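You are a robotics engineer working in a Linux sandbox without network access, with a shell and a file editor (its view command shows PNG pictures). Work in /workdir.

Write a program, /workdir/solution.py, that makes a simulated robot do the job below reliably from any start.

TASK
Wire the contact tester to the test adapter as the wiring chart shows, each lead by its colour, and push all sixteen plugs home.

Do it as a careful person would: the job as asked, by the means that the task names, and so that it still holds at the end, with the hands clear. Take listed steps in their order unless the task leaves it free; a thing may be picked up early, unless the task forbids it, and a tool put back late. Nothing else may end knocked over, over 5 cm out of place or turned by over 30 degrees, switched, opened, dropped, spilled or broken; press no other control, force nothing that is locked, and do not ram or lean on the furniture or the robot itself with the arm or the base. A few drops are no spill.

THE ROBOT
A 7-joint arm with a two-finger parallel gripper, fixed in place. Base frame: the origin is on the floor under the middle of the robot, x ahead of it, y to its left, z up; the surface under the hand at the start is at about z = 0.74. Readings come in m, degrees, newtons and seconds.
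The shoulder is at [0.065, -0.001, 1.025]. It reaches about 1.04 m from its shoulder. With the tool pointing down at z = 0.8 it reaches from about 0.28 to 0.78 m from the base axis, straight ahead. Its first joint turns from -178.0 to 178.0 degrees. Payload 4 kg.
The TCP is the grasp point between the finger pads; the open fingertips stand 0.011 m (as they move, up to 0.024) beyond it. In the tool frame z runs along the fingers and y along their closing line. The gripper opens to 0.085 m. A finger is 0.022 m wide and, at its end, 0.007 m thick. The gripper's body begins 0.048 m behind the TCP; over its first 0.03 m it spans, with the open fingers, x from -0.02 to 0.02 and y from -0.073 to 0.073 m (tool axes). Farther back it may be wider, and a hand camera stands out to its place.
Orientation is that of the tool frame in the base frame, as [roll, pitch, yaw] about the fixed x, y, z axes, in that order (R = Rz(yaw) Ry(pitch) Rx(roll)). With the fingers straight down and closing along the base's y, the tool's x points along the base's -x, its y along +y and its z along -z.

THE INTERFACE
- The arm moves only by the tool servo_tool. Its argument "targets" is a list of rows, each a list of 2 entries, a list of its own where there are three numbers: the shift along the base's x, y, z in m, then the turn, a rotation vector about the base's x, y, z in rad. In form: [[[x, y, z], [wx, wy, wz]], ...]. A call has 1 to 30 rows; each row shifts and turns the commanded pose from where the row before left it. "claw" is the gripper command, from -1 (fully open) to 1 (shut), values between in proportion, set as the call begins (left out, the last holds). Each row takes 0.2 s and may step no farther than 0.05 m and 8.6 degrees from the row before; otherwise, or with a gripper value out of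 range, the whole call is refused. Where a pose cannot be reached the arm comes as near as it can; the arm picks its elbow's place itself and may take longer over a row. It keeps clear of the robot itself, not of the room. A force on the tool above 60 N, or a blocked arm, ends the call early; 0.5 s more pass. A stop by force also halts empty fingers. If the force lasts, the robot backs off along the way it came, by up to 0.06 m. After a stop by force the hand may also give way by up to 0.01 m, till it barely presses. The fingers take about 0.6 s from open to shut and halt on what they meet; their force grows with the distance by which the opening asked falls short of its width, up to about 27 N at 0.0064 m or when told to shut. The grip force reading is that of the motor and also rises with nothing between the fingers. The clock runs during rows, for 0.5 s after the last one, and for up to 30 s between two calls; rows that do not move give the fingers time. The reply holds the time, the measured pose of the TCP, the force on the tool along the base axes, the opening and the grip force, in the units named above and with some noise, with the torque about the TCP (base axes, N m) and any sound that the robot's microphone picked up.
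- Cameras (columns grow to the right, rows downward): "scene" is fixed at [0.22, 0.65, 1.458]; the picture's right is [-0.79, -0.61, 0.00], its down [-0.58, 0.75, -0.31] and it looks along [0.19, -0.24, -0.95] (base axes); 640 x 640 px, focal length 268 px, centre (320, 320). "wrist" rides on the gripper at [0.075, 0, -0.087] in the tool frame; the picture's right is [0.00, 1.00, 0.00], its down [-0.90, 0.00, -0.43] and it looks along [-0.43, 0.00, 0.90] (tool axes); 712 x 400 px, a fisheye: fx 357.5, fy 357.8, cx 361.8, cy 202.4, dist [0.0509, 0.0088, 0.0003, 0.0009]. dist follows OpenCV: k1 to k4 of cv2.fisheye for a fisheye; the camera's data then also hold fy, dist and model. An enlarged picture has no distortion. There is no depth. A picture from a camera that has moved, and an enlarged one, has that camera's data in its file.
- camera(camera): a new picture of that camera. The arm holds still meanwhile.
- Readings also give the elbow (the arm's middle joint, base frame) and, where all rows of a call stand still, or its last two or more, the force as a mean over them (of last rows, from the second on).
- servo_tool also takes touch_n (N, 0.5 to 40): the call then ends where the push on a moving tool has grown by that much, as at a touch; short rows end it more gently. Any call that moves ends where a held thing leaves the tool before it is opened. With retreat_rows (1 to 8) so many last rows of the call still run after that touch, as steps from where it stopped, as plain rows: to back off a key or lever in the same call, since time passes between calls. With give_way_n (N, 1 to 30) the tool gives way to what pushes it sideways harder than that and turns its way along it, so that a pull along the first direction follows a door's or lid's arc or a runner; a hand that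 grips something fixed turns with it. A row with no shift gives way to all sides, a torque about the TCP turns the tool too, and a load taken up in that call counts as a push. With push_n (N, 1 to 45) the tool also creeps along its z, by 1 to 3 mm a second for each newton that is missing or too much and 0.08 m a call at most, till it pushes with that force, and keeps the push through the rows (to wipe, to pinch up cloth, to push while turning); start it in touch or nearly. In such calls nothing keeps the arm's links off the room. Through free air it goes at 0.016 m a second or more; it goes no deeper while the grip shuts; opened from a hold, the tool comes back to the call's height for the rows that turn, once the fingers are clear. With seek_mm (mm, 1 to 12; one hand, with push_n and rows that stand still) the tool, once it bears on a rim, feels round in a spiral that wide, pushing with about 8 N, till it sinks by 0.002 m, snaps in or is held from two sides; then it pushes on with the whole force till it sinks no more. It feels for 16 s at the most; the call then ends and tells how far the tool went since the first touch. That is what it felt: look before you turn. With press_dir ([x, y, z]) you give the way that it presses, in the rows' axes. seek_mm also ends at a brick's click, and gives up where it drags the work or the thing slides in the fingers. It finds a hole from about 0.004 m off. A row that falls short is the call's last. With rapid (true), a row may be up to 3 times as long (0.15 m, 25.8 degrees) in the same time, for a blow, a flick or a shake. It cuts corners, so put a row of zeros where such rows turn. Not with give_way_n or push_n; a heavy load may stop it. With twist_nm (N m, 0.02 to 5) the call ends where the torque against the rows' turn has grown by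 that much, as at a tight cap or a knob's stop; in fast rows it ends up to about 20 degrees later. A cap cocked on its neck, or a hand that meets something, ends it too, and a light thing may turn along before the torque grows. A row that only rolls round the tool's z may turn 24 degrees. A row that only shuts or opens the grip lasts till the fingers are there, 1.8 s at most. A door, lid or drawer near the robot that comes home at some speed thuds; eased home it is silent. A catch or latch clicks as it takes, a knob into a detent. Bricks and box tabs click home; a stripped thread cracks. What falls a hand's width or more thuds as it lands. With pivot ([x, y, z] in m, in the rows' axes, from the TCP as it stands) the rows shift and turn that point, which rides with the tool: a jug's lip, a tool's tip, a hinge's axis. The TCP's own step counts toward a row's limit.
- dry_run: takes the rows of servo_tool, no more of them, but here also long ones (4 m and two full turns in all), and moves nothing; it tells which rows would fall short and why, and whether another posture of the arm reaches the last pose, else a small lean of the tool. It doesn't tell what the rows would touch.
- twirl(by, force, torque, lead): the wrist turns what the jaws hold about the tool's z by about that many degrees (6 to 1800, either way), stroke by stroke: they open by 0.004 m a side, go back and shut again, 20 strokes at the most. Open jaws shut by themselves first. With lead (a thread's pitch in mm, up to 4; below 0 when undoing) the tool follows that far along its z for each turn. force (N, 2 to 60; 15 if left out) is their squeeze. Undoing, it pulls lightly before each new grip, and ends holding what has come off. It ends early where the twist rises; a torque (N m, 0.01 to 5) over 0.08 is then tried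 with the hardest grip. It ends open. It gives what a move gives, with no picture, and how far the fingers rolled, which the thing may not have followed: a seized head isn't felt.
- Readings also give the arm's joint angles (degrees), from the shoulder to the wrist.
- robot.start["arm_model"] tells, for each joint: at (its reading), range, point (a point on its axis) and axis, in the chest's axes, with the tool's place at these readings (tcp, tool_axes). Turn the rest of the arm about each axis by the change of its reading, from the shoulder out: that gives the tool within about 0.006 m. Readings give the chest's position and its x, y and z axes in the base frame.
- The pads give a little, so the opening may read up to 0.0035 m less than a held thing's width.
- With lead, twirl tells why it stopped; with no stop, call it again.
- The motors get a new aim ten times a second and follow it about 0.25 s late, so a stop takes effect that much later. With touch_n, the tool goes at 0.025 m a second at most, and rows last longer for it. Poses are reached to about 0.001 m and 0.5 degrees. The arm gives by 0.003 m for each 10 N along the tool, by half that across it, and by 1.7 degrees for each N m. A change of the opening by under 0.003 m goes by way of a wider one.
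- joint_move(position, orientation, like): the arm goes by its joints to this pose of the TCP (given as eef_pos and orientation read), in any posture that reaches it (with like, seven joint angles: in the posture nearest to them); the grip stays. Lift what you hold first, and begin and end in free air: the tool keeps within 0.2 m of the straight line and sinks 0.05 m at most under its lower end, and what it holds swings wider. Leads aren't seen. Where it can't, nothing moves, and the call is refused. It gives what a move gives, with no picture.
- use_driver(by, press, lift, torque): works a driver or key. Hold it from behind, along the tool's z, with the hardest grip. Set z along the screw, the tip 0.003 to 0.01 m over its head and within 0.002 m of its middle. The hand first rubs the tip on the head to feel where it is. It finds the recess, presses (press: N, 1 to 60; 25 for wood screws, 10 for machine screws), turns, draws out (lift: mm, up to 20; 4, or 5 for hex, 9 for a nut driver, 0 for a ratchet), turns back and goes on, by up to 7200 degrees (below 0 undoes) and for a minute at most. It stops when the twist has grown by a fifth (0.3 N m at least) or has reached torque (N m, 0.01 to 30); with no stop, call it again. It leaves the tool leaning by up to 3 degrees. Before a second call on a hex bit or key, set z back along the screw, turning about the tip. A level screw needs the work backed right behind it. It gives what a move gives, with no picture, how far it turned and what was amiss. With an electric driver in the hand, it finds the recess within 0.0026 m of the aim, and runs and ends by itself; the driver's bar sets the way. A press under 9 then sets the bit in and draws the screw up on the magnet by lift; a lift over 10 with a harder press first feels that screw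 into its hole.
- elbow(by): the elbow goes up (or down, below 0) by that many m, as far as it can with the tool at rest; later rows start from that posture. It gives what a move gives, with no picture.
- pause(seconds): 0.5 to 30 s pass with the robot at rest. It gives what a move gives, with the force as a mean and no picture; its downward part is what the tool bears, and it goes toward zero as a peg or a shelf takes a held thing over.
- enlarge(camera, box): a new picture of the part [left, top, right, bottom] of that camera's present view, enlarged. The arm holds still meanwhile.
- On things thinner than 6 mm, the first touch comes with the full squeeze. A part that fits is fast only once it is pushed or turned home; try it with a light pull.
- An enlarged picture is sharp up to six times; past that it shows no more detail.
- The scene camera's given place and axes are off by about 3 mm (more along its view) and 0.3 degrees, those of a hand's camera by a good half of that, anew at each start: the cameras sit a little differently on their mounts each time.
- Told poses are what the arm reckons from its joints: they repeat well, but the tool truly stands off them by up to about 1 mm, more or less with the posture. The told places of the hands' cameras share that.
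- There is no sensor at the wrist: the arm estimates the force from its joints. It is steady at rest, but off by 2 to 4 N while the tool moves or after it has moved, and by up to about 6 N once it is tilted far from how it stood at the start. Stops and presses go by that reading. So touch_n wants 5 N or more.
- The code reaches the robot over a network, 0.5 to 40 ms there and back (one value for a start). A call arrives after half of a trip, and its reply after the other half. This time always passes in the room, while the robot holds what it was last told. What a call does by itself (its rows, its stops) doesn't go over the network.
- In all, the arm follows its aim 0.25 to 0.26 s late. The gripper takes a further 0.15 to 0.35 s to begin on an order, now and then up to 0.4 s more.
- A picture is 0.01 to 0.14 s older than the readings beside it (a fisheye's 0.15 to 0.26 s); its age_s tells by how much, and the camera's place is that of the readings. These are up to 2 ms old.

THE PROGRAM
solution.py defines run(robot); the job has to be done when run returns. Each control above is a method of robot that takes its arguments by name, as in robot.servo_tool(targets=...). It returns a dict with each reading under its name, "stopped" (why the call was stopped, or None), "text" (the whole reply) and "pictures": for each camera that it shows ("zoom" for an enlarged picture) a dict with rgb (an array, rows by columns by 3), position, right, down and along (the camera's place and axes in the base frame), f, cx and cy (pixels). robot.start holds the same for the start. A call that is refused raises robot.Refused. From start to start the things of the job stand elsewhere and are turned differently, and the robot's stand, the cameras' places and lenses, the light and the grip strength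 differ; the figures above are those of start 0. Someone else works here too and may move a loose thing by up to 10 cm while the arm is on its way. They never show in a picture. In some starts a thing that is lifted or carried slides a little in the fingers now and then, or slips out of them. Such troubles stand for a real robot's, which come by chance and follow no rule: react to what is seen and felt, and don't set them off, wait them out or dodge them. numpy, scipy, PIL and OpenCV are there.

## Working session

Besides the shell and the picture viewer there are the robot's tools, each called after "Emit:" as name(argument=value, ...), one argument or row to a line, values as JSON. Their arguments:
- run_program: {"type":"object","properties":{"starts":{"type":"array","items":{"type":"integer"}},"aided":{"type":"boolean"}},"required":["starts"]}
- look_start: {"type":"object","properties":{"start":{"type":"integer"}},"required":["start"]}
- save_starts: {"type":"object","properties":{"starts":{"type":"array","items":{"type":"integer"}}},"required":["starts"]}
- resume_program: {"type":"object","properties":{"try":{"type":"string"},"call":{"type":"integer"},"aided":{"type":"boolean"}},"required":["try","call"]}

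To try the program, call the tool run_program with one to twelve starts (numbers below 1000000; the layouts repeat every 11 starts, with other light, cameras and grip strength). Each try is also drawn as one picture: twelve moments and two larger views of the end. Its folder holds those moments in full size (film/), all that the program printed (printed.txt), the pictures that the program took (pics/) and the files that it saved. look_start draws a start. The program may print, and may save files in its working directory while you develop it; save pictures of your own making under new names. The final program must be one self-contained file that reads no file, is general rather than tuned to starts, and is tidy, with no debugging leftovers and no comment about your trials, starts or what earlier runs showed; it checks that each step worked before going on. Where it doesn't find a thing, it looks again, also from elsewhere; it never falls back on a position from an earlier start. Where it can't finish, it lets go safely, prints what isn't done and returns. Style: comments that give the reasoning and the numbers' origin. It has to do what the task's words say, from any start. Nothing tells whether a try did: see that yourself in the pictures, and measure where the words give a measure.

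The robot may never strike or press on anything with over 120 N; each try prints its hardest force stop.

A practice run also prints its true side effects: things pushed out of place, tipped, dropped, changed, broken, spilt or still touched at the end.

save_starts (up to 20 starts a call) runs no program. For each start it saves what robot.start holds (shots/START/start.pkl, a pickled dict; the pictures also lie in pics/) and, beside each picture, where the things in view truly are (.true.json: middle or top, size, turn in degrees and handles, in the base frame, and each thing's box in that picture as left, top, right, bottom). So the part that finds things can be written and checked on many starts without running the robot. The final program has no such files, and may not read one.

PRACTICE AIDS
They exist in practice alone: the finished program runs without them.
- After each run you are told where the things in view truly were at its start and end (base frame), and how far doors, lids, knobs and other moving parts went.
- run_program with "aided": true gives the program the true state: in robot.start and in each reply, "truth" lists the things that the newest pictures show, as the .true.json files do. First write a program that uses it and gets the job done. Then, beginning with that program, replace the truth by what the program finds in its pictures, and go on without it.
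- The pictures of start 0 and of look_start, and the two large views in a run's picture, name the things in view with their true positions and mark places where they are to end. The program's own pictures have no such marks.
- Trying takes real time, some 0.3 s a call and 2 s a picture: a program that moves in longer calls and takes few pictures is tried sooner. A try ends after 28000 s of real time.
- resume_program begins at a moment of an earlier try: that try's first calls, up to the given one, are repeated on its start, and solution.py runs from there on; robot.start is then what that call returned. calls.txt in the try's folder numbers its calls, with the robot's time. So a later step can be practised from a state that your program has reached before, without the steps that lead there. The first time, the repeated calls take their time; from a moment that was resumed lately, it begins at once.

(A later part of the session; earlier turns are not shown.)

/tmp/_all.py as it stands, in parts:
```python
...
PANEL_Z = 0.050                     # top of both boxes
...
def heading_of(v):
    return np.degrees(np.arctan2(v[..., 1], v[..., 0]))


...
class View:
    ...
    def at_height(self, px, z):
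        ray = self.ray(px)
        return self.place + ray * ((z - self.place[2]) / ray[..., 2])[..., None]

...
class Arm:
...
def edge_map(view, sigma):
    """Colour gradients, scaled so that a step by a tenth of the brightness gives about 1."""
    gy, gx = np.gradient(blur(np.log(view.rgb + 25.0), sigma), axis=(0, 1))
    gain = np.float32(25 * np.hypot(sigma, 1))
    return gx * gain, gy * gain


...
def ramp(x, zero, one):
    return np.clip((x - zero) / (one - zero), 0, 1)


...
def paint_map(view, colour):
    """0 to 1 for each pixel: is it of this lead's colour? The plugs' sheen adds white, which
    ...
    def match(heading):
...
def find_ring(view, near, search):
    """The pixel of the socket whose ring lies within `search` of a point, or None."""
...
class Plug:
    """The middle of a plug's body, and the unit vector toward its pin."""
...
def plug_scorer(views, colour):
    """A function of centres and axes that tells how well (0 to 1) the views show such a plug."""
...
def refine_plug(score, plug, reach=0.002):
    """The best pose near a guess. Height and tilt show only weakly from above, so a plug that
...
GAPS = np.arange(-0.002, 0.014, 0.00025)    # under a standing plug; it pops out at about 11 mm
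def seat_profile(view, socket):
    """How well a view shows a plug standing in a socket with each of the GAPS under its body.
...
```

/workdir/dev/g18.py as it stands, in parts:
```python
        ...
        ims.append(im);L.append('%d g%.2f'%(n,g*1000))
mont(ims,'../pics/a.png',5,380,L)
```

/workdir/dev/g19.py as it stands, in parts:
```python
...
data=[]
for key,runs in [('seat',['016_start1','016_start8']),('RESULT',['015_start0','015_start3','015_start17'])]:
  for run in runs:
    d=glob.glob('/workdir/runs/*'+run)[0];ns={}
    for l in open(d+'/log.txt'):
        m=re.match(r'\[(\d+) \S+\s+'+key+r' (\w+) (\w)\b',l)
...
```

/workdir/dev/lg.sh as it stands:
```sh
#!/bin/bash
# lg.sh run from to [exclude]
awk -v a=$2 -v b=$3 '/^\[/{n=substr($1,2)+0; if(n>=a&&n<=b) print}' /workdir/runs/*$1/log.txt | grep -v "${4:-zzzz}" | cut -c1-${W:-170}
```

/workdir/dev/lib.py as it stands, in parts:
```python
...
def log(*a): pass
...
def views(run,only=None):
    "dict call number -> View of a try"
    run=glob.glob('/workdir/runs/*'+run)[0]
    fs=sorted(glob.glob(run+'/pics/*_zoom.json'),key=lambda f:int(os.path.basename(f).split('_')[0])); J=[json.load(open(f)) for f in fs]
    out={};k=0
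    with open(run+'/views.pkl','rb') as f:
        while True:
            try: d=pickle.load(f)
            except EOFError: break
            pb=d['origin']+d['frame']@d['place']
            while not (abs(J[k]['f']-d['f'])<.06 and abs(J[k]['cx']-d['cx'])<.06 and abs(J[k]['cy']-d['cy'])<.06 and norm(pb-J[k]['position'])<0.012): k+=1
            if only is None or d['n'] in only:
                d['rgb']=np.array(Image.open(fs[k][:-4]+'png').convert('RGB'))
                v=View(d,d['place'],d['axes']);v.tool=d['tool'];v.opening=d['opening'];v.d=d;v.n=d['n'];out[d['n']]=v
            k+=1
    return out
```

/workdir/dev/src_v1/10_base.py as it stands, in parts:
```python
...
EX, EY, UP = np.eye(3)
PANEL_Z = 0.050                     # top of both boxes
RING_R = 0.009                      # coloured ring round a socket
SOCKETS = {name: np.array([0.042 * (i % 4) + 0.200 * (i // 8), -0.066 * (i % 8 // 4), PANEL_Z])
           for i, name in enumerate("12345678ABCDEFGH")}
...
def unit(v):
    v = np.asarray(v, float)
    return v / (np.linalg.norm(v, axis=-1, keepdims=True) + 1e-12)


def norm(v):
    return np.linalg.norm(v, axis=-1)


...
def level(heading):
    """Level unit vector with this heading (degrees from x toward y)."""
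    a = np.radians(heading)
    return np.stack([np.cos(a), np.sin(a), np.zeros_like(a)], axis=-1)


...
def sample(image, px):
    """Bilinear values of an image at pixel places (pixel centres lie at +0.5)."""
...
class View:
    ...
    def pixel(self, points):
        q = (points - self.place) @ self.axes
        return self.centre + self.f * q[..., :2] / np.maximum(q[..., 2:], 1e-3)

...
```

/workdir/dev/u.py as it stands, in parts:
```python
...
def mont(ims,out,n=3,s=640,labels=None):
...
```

```bash
cd /workdir; sed -i 's/^RING_R = 0.009                      #/RING_R = 0.0095                     #/' src/10_base.py; cd dev; cat > g20.py <<'E'
from lib import *
import time
chart={'red': ('1', 'C'), 'blue': ('2', 'F'), 'yellow': ('3', 'A'), 'green': ('4', 'H'), 'white': ('5', 'B'), 'black': ('6', 'G'), 'orange': ('7', 'D'), 'purple': ('8', 'E')}
for run,a in [('015_start3',744),('015_start0',755),('015_start17',762)]:
    V=list(views(run,set(range(a,900))).values());print(run,len(V));t=time.time()
    for c,names in chart.items():
        for name in names:
            so=SOCKETS[name];tot=0;items=[];col=[]
            for v in V:
                pm=paint_map(v,c)
                pts=so+np.linspace(0,0.04,9)[:,None]*UP
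                if sample(v.known,v.pixel(np.vstack([pts,so+0.012*level(np.arange(0,360,45.))]))).min()<0.99: continue
                sl=norm(unit(so-v.place)[:2])
                if sl<0.3: continue
                pr=seat_profile(v,so);sh,rf=seat_profile.last
                cc=sample(pm,v.pixel(pts[5:])).mean();col.append(cc)
                items.append('%.1f/%d/%d/%d'%(GAPS[pr.argmax()]*1000,pr.max()*100,rf*100,cc*9.9))
                tot=tot+pr*ramp(rf,0.5,0.7)*ramp(pr.max(),0.35,0.55)
            print('  %s%s g%.2f col%.2f '%(c[:3],name,GAPS[np.argmax(tot)]*1000,np.mean(col)),' '.join(items))
    print(time.time()-t)
E
python3 g20.py
```

```text
015_start3 8
  red1 g0.00 col1.00  1.7/54/83/9 -2.0/62/83/9 -0.5/64/85/9 0.5/59/77/9
  redC g0.00 col1.00  -2.0/68/67/9 0.0/64/62/9 0.5/68/58/9 0.3/72/83/9 0.3/71/82/9
  blu2 g-2.00 col0.93  0.7/55/76/9 -1.5/56/59/9 0.3/54/81/9 -2.0/67/60/7
  bluF g-0.25 col1.00  -0.8/71/67/9 0.0/59/73/9 -0.2/63/71/9 -1.0/60/55/9 -0.2/74/83/9
  yel3 g2.00 col0.82  2.3/64/69/9 -2.0/63/64/9 2.5/68/67/9 0.5/49/27/2
  yelA g-0.50 col0.74  -0.5/78/78/9 -2.0/63/63/9 -1.2/69/73/9 1.5/65/83/7 -0.2/59/57/9 13.8/40/48/0 -0.5/62/79/5 -0.5/68/78/7
  gre4 g-2.00 col0.72  -1.8/67/67/3 1.3/60/50/4 -0.8/47/60/4 -2.0/49/80/9 -2.0/65/78/9 3.8/52/57/9
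  greH g0.00 col1.00  0.3/65/57/9 0.0/62/74/9 0.0/65/81/9
  whi5 g0.00 col0.89  -2.0/37/48/7 0.0/48/56/9
  whiB g0.50 col0.77  -0.2/54/50/8 0.7/44/40/0 1.3/55/43/9 0.7/63/43/9 1.5/52/56/9 0.7/56/59/4 0.0/72/77/9
  bla6 g1.00 col0.50  1.0/36/73/9 12.5/35/34/0
  blaG g-0.50 col0.95  -2.0/50/46/9 -2.0/45/74/9 -2.0/50/72/9 13.2/48/56/9 0.5/64/72/9 0.0/62/84/7
  ora7 g-1.75 col0.62  -2.0/54/46/9 -2.0/40/58/9 -2.0/54/61/0 -1.8/63/64/4
  oraD g4.00 col0.00  -2.0/36/62/0 2.8/37/83/0 4.2/43/84/0 13.5/34/77/0 7.2/38/82/0
  pur8 g-2.00 col0.75  1.3/51/82/9 -0.2/38/66/9 -1.8/56/59/4 -2.0/68/80/5
  purE g0.00 col0.90  0.3/73/83/9 -1.0/65/75/9 1.3/42/69/5 0.0/63/83/9
4.438466310501099
015_start0 8
  red1 g-0.50 col1.00  -0.2/79/88/9 -0.5/79/88/9 -2.0/77/87/9 0.0/69/87/9 -2.0/73/79/9
  redC g0.25 col1.00  0.3/80/87/9 -1.0/75/84/9 0.5/75/86/9 1.3/72/79/9
  blu2 g0.00 col0.95  0.0/77/88/9 0.0/79/87/9 -1.8/72/86/9 0.0/68/87/9 -2.0/44/62/7
  bluF g0.00 col0.96  -2.0/76/61/9 1.3/52/42/8 0.3/68/83/9 0.7/69/85/9 1.0/57/65/9
  yel3 g-1.75 col0.96  0.7/72/68/9 0.3/79/82/9 0.5/68/55/7 2.0/55/43/9 -2.0/78/73/9 -1.5/66/48/9
  yelA g-0.25 col0.86  0.0/70/82/7 -1.2/71/78/7 0.3/57/52/7 -0.5/67/70/9 0.5/75/79/9 -0.2/67/64/9 -0.2/67/86/7 1.3/74/74/9
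  gre4 g0.25 col0.83  0.0/62/84/0 0.3/77/87/9 0.0/67/76/9 1.5/55/71/9 -0.2/74/52/9 -2.0/80/86/9
  greH g0.00 col1.00  -2.0/51/56/9 0.0/68/74/9
  whi5 g-1.50 col0.58  2.0/47/67/9 -0.8/42/69/3 -1.2/48/59/2 4.8/45/48/7
  whiB g0.50 col0.64  0.0/69/62/7 1.5/42/58/9 0.5/78/79/9 0.5/76/82/3 -0.8/75/81/0
  bla6 g0.50 col1.00  -1.0/69/89/9 -0.8/73/71/9 0.7/69/90/9 2.5/53/65/9 1.0/61/63/9 13.8/50/40/9
  blaG g-0.75 col1.00  -1.8/62/41/9 -0.8/63/67/9 -1.5/49/86/9 -0.8/69/58/9
  ora7 g1.00 col0.72  1.7/71/67/6 0.7/60/67/7 -2.0/61/54/8 -2.0/45/59/6
  oraD g-0.25 col1.00  -0.2/83/88/9 -0.2/80/84/9 0.3/75/85/9
  pur8 g0.25 col0.85  0.3/60/62/9 -2.0/37/45/9 0.0/67/81/9 3.8/66/56/9 -0.2/68/54/2
  purE g0.75 col0.61  1.3/39/67/4 1.7/55/41/4 0.3/69/83/9 0.5/59/85/5 1.5/58/67/4
4.048364162445068
015_start17 8
  red1 g0.00 col1.00  -0.5/66/85/9 0.5/70/86/9 -1.2/69/88/9 0.0/78/88/9
  redC g0.00 col0.96  -2.0/48/41/9 1.0/60/29/7 -0.5/73/83/9 0.0/73/85/9 0.0/69/84/9 -0.8/71/81/9
  blu2 g-2.00 col0.70  2.8/50/85/7 0.0/57/87/2 0.7/45/75/9 -2.0/49/79/9 -1.5/47/42/4
  bluF g0.00 col1.00  -0.5/71/60/9 0.3/61/77/9 0.3/73/84/9 -0.2/70/84/9 -1.0/81/81/9 -0.8/73/82/9
  yel3 g-2.00 col0.80  0.5/64/82/7 0.3/68/41/9 -2.0/56/71/9 -2.0/57/81/4 -2.0/65/79/5 -1.8/74/42/9
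  yelA g0.00 col0.70  1.5/52/50/9 0.0/71/73/7 0.5/72/69/9 0.0/54/72/5 -0.2/57/83/0 -1.0/63/82/4 0.0/80/81/9 0.3/67/72/7
  gre4 g-1.50 col0.81  1.5/64/48/9 -1.2/71/81/9 0.3/55/80/9 0.0/65/87/7 1.3/57/48/7 5.5/54/36/4 -2.0/70/70/4 -1.8/68/63/9
  greH g0.25 col1.00  -0.5/79/78/9 7.2/37/72/9 0.5/68/84/9
  whi5 g-0.50 col0.48  -0.5/52/69/2 -1.0/50/69/6 -2.0/32/49/4
  whiB g0.50 col0.80  8.5/53/49/9 -2.0/68/47/4 0.3/78/76/9 -2.0/62/53/9 -0.2/67/42/9 1.0/60/45/3
  bla6 g0.50 col0.53  -0.5/40/77/1 2.3/59/70/9 0.3/72/90/9 -2.0/52/45/0
  blaG g0.75 col0.95  -1.8/43/55/7 0.7/55/77/9 0.0/56/72/9 0.5/66/86/9 1.3/72/77/9
  ora7 g-1.25 col0.68  2.3/61/46/6 1.3/35/53/9 -0.5/58/74/4 -2.0/64/60/7 2.3/51/61/4
  oraD g0.25 col0.87  -2.0/66/54/2 3.3/49/41/9 -0.2/78/83/9 0.3/75/83/9 0.3/78/86/9 1.5/70/82/9
  pur8 g0.50 col0.75  -1.0/65/86/4 0.5/47/73/4 1.3/68/74/9 -1.2/57/80/7 0.5/71/62/9 -2.0/67/79/4 -2.0/64/66/9
  purE g0.25 col0.87  -0.8/54/46/7 0.3/73/87/9 0.0/63/67/9 0.0/71/74/9 0.3/69/85/4 0.7/40/63/9
4.569181680679321
```

```bash
cd /workdir/dev; cat > g21.py <<'E'
from lib import *
import re
def wire_near(view, socket):
    gx, gy = edge_map(view, 0.0003 * view.f / norm(socket - view.place))
    px = view.pixel(socket + 0.0115 * level(heading_of(view.place - socket) + np.arange(-160, 161.0)))
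    return np.hypot(norm(sample(gx, px)), norm(sample(gy, px))).max()
items=[]
for run in ['015_start0','015_start3','015_start17','016_start1','016_start8']:
    d=glob.glob('/workdir/runs/*'+run)[0];ns={}
    for l in open(d+'/log.txt'):
        m=re.match(r'\[(\d+) \S+\s+(\w+) (\S+)',l)
        if m and m[2]=='stance': name=m[3]
        if m and m[2]=='ring': ns[int(m[1])]=name
    for n,v in views(run,set(ns)).items():
        so=SOCKETS[ns[n]];px=find_ring(v,so,0.004)
        if px is not None: so=v.at_height(px,PANEL_Z)
        o=np.arange(-0.02,0.02,0.0003);t=unit((v.place-so)*[1,1,0]);a,b=np.meshgrid(o,o)
        im=sample(v.rgb,v.pixel(so-b[...,None]*t-a[...,None]*np.cross(UP,t)))
        items.append((wire_near(v,so),px is None,im))
items.sort(key=lambda i:-i[0])
mont([i[2] for i in items],'../pics/a.png',15,128,['%.1f%s'%(i[0],' N'*i[1]) for i in items])
E
python3 g21.py
```

```text
(no output)
```

View /workdir/pics/a.png

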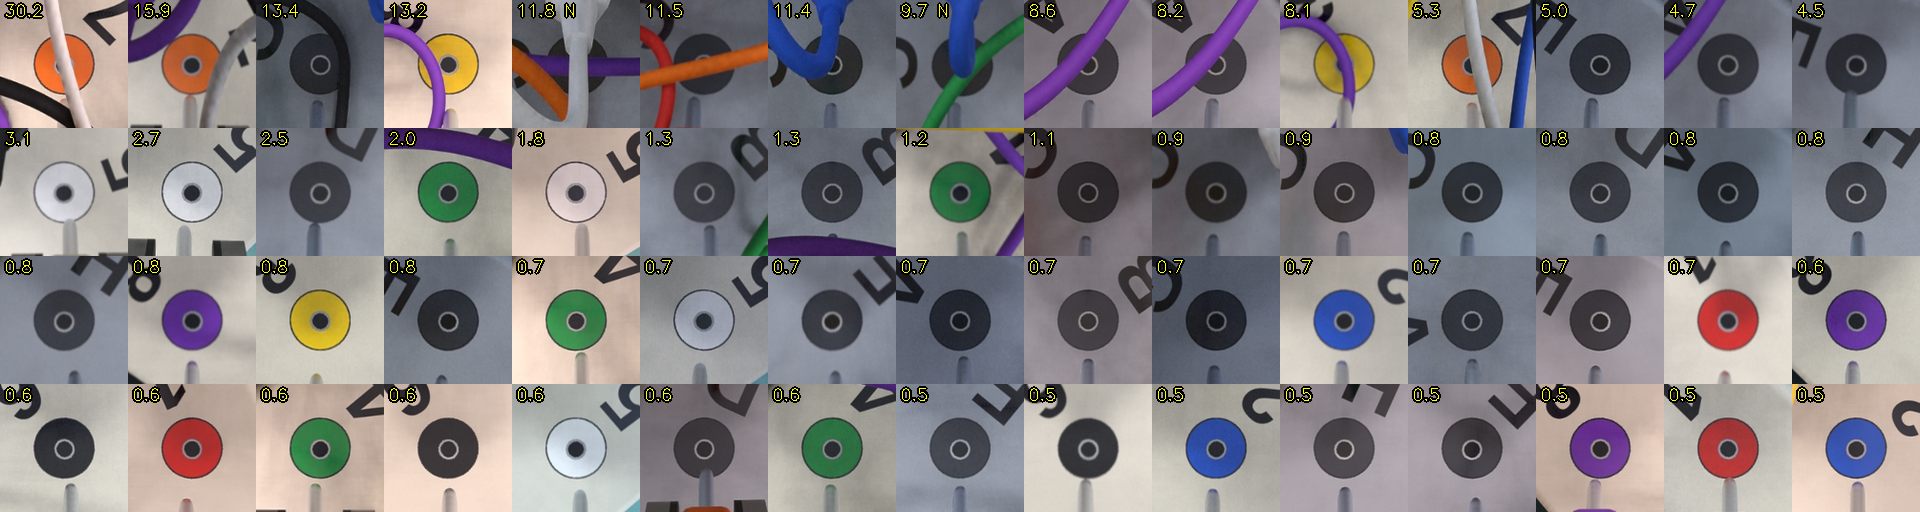

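```bash
cd /workdir; W=200 dev/lg.sh 015_start0 62 88 survey; W=200 dev/lg.sh 015_start3 57 76 survey;  W=200 dev/lg.sh 016_start8 250 260 survey; cd dev; python3 - <<'E'
from lib import *
ims=[];L=[]
for run,a,b in [('015_start0',59,84),('015_start3',54,72),('016_start8',250,258)]:
    for n,v in views(run,set(range(a,b+1))).items(): ims.append(v.rgb);L.append(run[9:]+' %d'%n)
mont(ims,'../pics/a.png',5,384,L)
E
```

```text
[62 86/91] purple x [Plug([393.1 -29.2  14.7] h-48 up31 s0.88)]
[62 86/91]   grasp Plug([393.1 -29.2  14.7] h-48 up31 s0.88) pitch 100 skew -15 lean -10 lift 0.0 ease 1.0 cost 6.5456
[67 97/96]   close Plug([395.6 -29.7  33.7] h-46 up37 s0.71) 0.6128
[67 97/96]   grasp Plug([395.6 -29.7  33.7] h-46 up37 s0.71) pitch 90 skew 0 lean 0 lift 0.0 ease 0.7665 cost 2.2004
[72 104/100]   gripped 0.0 [0.0008 0.0002 0.0006] [-1.4737  3.2231  3.56  ] [  43.1   60.6   13.8   68.5   18.2   74.9 -133.2] 16.9
[72 104/100] TROUBLE the fingers don't hold the plug's body
[78 112/106] purple x [Plug([394.2 -27.4  13.7] h-48 up29 s0.89)]
[78 112/107]   grasp Plug([394.2 -27.4  13.7] h-48 up29 s0.89) pitch 100 skew -15 lean -10 lift 0.0 ease 1.0 cost 9.5456
[80 116/109]   close Plug([394.5 -26.9  17.2] h-48 up23 s0.83) 0.8099
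[80 116/109]   grasp Plug([394.5 -26.9  17.2] h-48 up23 s0.83) pitch 90 skew -15 lean -10 lift 0.0 ease 1.0 cost 7.0456
[84 121/112]   gripped 0.0133 [ 0.0006 -0.0003  0.0004] [-1.4807  3.1453  3.85  ] [  31.1   60.2    7.    64.2    8.7   76.4 -110. ] 26.5
[84 121/112]   swivel -0.022 0.0425 89.6713
[57 83/84] purple x [Plug([402.    2.6  25.7] h-38 up27 s0.73)]
[57 83/84]   grasp Plug([402.    2.6  25.7] h-38 up27 s0.73) pitch 90 skew 0 lean 0 lift 0.0 ease 1.0 cost 1.5
[63 95/90]   close Plug([402.5   2.1  29.7] h-39 up23 s0.71) 0.6698
[63 95/90]   grasp Plug([402.5   2.1  29.7] h-39 up23 s0.71) pitch 90 skew 0 lean 0 lift 0.0 ease 1.0 cost 1.5
[67 100/92]   gripped 0.0131 [ 0.0008  0.0003 -0.0003] [ 1.4006 -0.2661 -1.11  ] [  42.8   51.1   21.3   85.9    5.9   54.4 -115.5] 38.8
[67 100/92]   swivel 0.011 0.0633 89.7194
[72 110/107] STOP stopped in row 15: the held thing left the tool; the commanded pose is now the measured one
[72 113/107]   swivelled [1.3568 0.5943 0.5197] [ 0.4967 -0.9183 -0.2   ] 10.0423 0.0108
[75 118/109] TROUBLE the fingers don't hold the plug's body
[251 329/323] blue x [Plug([-89.9  13.7   6.5] h-10 up0 s0.85), Plug([-81.2  66.8   6.5] h-7 up0 s0.81)]
[251 329/323]   grasp Plug([-89.9  13.7   6.5] h-10 up0 s0.85) pitch 65 skew 0 lean 0 lift 0.0 ease 1.0 cost 0.25
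[251 329/323]   grasp Plug([-81.2  66.8   6.5] h-7 up0 s0.81) pitch 65 skew 0 lean 0 lift 0.0 ease 1.0 cost 0.25
[255 338/328]   close Plug([-81.2  66.8   6.5] h-7 up0 s0.81) 0.822
[255 338/328]   grasp Plug([-81.2  66.8   6.5] h-7 up0 s0.81) pitch 65 skew 0 lean 0 lift 0.0 ease 1.0 cost 0.25
[258 343/331]   touched 0.0063
[258 343/331] TROUBLE something lies under the fingers
```

View /workdir/pics/a.png

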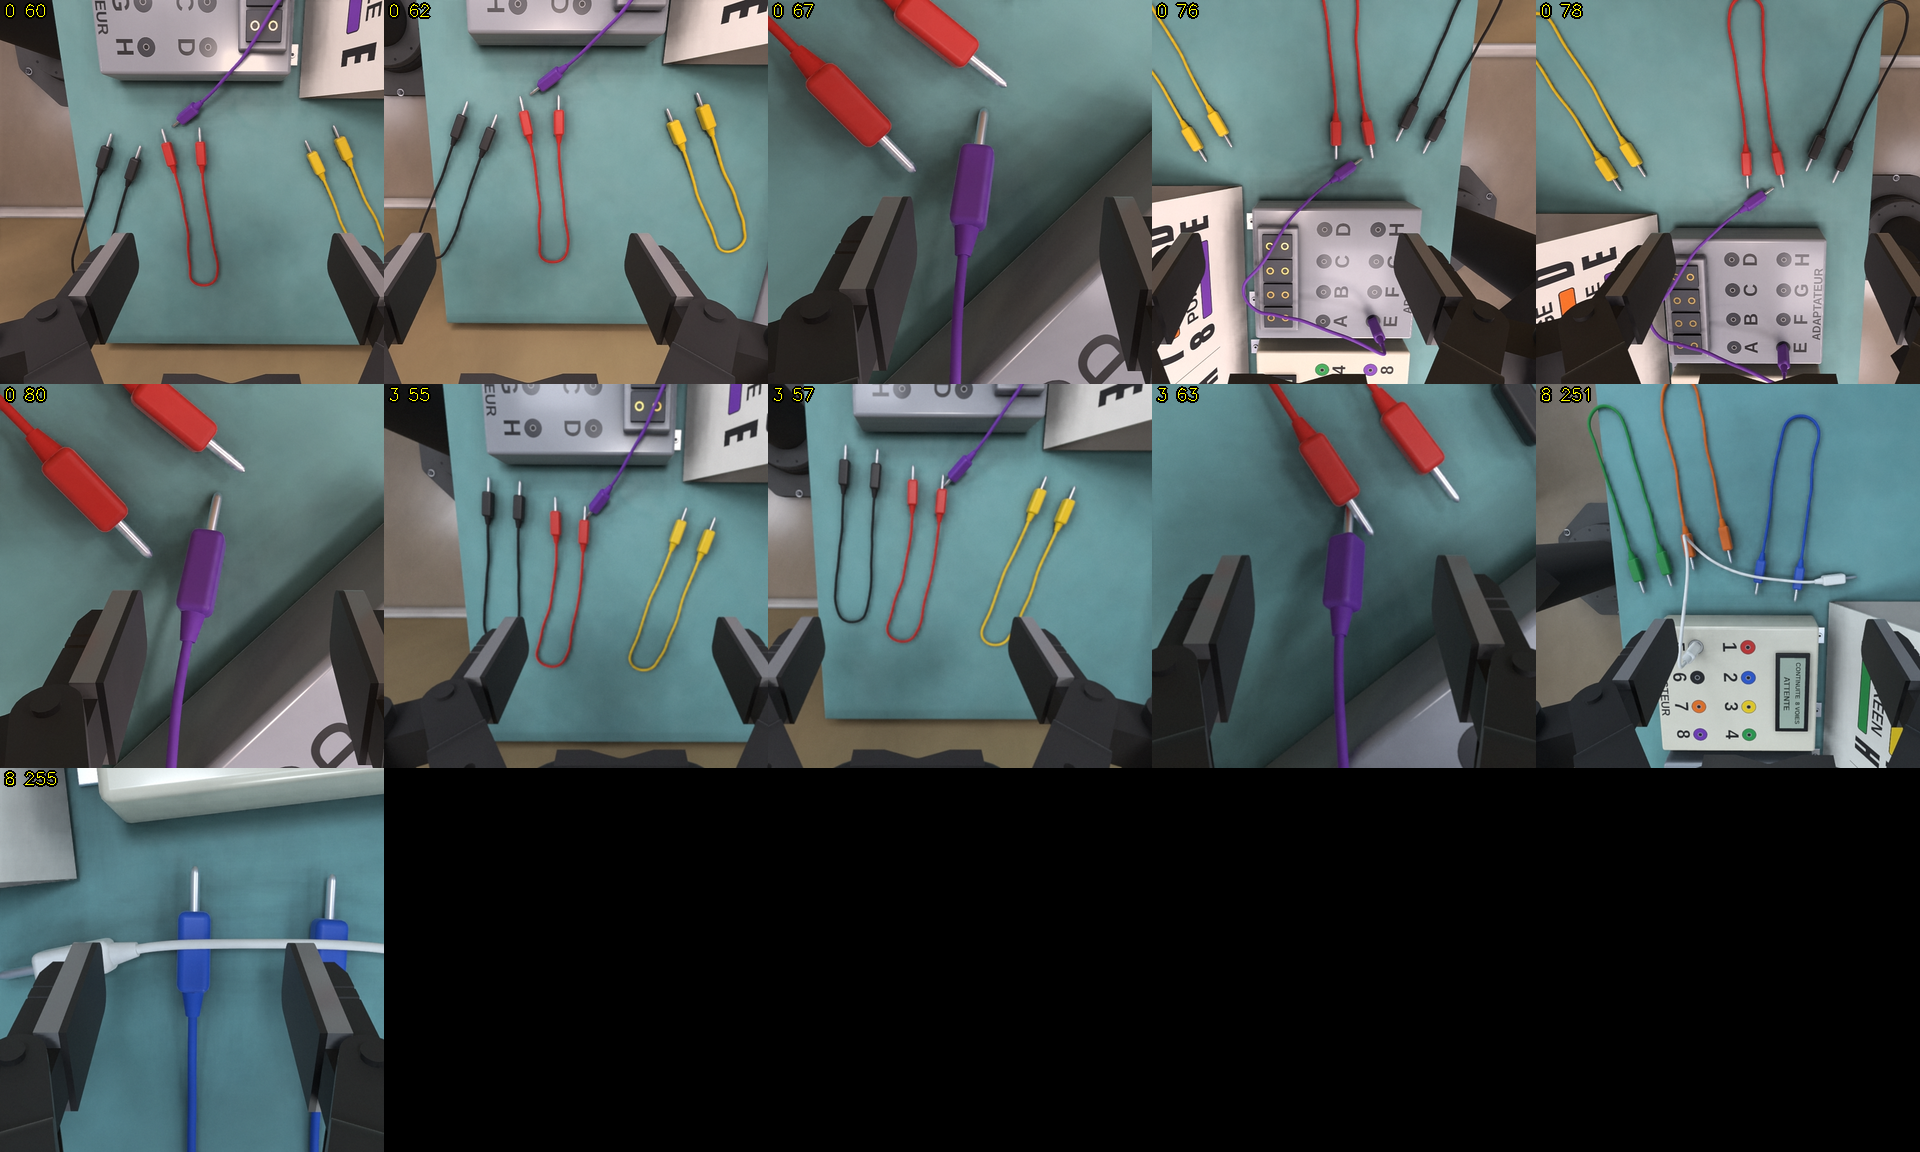

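```bash
cd /workdir/dev; cat > g22.py <<'E'
from lib import *
import re
def truth_plug(v,colour,near):
    best=None
    for t in v.d['truth'] or []:
        if t['name']==colour+' test plug':
            c=(np.array(t['centre'])-v.d['origin'])@v.d['frame']
            if norm((c-near)[:2])<0.02: return (c*1000).round(0),t['tilt']-90
def cases(runs):
  for run in runs:
    d=glob.glob('/workdir/runs/*'+run)[0];out=[]
    for l in open(d+'/log.txt'):
        m=re.match(r'\[(\d+) \S+\s+(\w+) (.*)',l)
        if not m: continue
        if m[3].startswith('x ['): colour,n=m[2],int(m[1])
        if m[2]=='close':
            q=re.match(r'Plug\(\[(.*)\] h(\S+) up(\S+)',m[3]);c=np.array(q[1].split(),float)/1000;h,u=float(q[2]),np.radians(float(q[3]))
            out.append((colour,n,int(m[1]),Plug(c,level(h)*np.cos(u)+UP*np.sin(u))))
    for colour,n,k,plug in out:
        if abs(plug.axis[2])>0.01:
            V=views(run,set(range(n-4,n+1))|{k});yield run,colour,k,[V[i] for i in sorted(V)][-3:],plug
if __name__=='__main__':
  for run,colour,k,V,plug in cases(['015_start0','015_start3','015_start17']):
    print(run,k,colour,plug,truth_plug(V[-1],colour,plug.centre))
    for vs in (V[:2],V):
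        sc=plug_scorer(vs,colour)
        print('   ',[refine_plug(sc,Plug(plug.centre*[1,1,0]+0.02*UP,level(heading_of(plug.axis))*np.cos(u)+UP*np.sin(u))) for u in (-0.5,0.5)])
E
python3 g22.py
```

```text
015_start0 67 purple Plug([395.6 -29.7  33.7] h-46 up37 s0.00) None
    [Plug([393.6 -29.4  17. ] h-55 up-30 s0.92), Plug([393.1 -29.   15. ] h-48 up32 s0.87)]
    [Plug([393.8 -29.7  20. ] h-56 up-35 s0.90), Plug([393.6 -29.   19. ] h-44 up37 s0.66)]
015_start0 80 purple Plug([394.5 -26.9  17.2] h-48 up23 s0.00) None
    [Plug([395.  -27.4  17.5] h-53 up4 s0.87), Plug([394.3 -27.4  13.5] h-48 up29 s0.89)]
    [Plug([395.  -27.6  17. ] h-58 up-30 s0.91), Plug([394.5 -26.9  17. ] h-48 up23 s0.83)]
015_start0 365 green Plug([-153.4  -26.1   15.2] h62 up-23 s0.00) (array([-152.,  -23.,   12.]), -24)
    [Plug([-153.4  -26.1   15. ] h61 up-23 s0.84), Plug([-153.2  -26.1   15.5] h59 up-12 s0.83)]
    [Plug([-153.4  -26.1   15. ] h62 up-24 s0.82), Plug([-153.2  -26.1   16. ] h62 up-23 s0.82)]
015_start0 403 green Plug([-128.3 -105.7   10. ] h-144 up-3 s0.00) (array([-131., -108.,    7.]), -8)
    [Plug([-129.6 -106.7    6.5] h-144 up0 s0.90), Plug([-129.6 -106.7    6.5] h-144 up0 s0.90)]
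    [Plug([-128.3 -105.7   10. ] h-144 up-2 s0.93), Plug([-128.3 -105.7   10. ] h-144 up-2 s0.93)]
015_start3 63 purple Plug([402.5   2.1  29.7] h-39 up23 s0.00) None
    [Plug([400.    4.1  19. ] h-39 up-2 s0.78), Plug([402.5   2.4  29.5] h-38 up24 s0.73)]
    [Plug([399.8   4.1  19.5] h-42 up-34 s0.85), Plug([399.5   4.1  18. ] h-42 up-32 s0.84)]
015_start3 84 purple Plug([483.5  -9.1  14.5] h46 up3 s0.00) None
    [Plug([483.5  -9.1  13. ] h46 up-2 s0.90), Plug([483.5  -9.1  13.5] h46 up-1 s0.90)]
    [Plug([483.5  -9.1  14.5] h46 up3 s0.89), Plug([483.5  -9.1  14.5] h46 up4 s0.89)]
015_start3 314 green Plug([-58.5 -60.3  14.3] h-112 up-16 s0.00) (array([-59., -62.,  11.]), -18)
    [Plug([-58.5 -60.8  12. ] h-110 up-20 s0.84), Plug([-59.  -60.   15.5] h-116 up6 s0.81)]
    [Plug([-58.2 -60.3  13.5] h-112 up-15 s0.84), Plug([-58.8 -59.6  17.5] h-116 up8 s0.81)]
015_start3 708 red Plug([429.8  33.   14.5] h108 up15 s0.00) (array([428.,  37.,   9.]), -2)
    [Plug([430.3  33.   18. ] h108 up-24 s0.77), Plug([430.3  32.5  17.5] h107 up15 s0.77)]
    [Plug([429.8  33.   14.5] h108 up15 s0.76), Plug([429.8  33.   14.5] h108 up15 s0.76)]
015_start17 106 purple Plug([469.2  -0.8  12.3] h44 up-20 s0.00) None
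    [Plug([469.2  -0.8  12. ] h45 up-19 s0.78), Plug([469.2  -0.8  12. ] h45 up-18 s0.79)]
    [Plug([469.   -0.8  13.5] h45 up-16 s0.78), Plug([469.2  -0.8  12.5] h45 up-18 s0.78)]
015_start17 183 yellow Plug([389.8  60.9  20.3] h51 up-32 s0.00) (array([393.,  63.,  16.]), -33)
    [Plug([390.   61.2  20. ] h53 up-36 s0.89), Plug([390.   60.9  20.5] h51 up-32 s0.89)]
    [Plug([389.8  60.9  20. ] h51 up-33 s0.90), Plug([389.8  60.9  20.5] h51 up-33 s0.90)]
015_start17 367 green Plug([-169.7  -23.3   12.5] h129 up-15 s0.00) (array([-171.,  -21.,   11.]), -21)
    [Plug([-170.4  -22.8    6.5] h126 up0 s0.84), Plug([-170.4  -22.8    6.5] h126 up0 s0.84)]
    [Plug([-169.7  -23.    12.5] h128 up-16 s0.86), Plug([-169.7  -23.3   12.5] h129 up-16 s0.86)]
015_start17 502 black Plug([443.4   9.3  10.4] h32 up-16 s0.00) None
    [Plug([443.6   9.3  10.5] h32 up-17 s0.85), Plug([443.6   9.3  10. ] h32 up-17 s0.85)]
    [Plug([443.4   9.3  10.5] h31 up-15 s0.83), Plug([443.4   9.3  10. ] h31 up-16 s0.83)]
015_start17 652 orange Plug([-81.5 -42.2  14.3] h-142 up-24 s0.00) None
    [Plug([-81.5 -42.2  14. ] h-142 up-24 s0.87), Plug([-84.2 -40.2  28. ] h-156 up41 s0.65)]
    [Plug([-81.5 -42.2  15. ] h-142 up-23 s0.84), Plug([-81.5 -42.2  15. ] h-142 up-22 s0.84)]
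```

```bash
cd /workdir; grep -h -A9 SHORT runs/016_start1/log.txt runs/015_start3/log.txt | cut -c1-260 | head -40; grep -h -i "short" runs/00*/printed.txt runs/00*/log.txt | cut -c1-300 | sort | uniq | head
```

```text
[42 64/58] SHORT [ 0.4437 -0.0191  0.1643] [ 0.4452 -0.017   0.0511] [ 11.1  74.6   3.4   2.6   0.7 116.    8.2] [2.2618 0.4291 0.1   ] time_s: 64.0
eef_pos: [0.6935, 0.1055, 0.9046]
orientation: [177.9, 13.5, 17.5]
contact_force: [1.9, -1.3, 0.1]
moment: [0.17, 0.12, 0.18]
gripper_width: 0.0068
finger_force: 0.1
joint angles: [11.1, 74.6, 3.4, 2.6, 0.7, 116.0, 8.2]
elbow: [0.459, 0.0731, 1.1359]
out of reach, approached as far as t
--
[631 944/1210] SHORT [ 0.2964 -0.0237  0.1551] [ 0.2964 -0.0237  0.1551] [ 16.7  22.  -10.8 112.3  -0.3  35.3  98.6] [-0.0695 -0.6365  7.4   ] time_s: 944.4
eef_pos: [0.4446, 0.2062, 0.8952]
orientation: [168.7, -2.6, 125.0]
contact_force: [-0.5, -0.4, 7.4]
moment: [-0.07, 0.0, -0.1]
gripper_width: 0.0025
finger_force: 38.5
joint angles: [16.7, 22.0, -10.8, 112.3, -0.3, 35.3, 98.6]
elbow: [0.211, 0.039, 1.4152]
joints allow a turn about th
--
[634 951/1220] SHORT [0.4798 0.0263 0.2547] [0.4823 0.0306 0.2641] [  0.4  46.6 -13.5  48.4  -1.9  95.6 124.7] [-0.7207 -0.3266  1.02  ] time_s: 950.7
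eef_pos: [0.6095, 0.1116, 0.9948]
orientation: [-178.6, -15.1, 135.1]
contact_force: [-0.8, 0.4, 0.7]
mean force: [-0.74, 0.28, 1.02]
moment: [-0.09, -0.25, -0.04]
gripper_width: 0.0847
finger_force: 0.0
joint angles: [0.4, 46.6, -13.5, 48.4, -1.9, 95.6, 124.7]
elbow: [0.365, -0.004, 1
{'stopped': None, 'text': 'would fall short: row 1 (row 1: joint 6 at its end (1 is at the shoulder); short by 0.516 m and 0.0 degrees; no clear posture reaches the last pose from here)', 'would fall short': 'row 1 (row 1: joint 6 at its end (1 is at the shoulder); short by 0.516 m and 0.0 degrees; 
```

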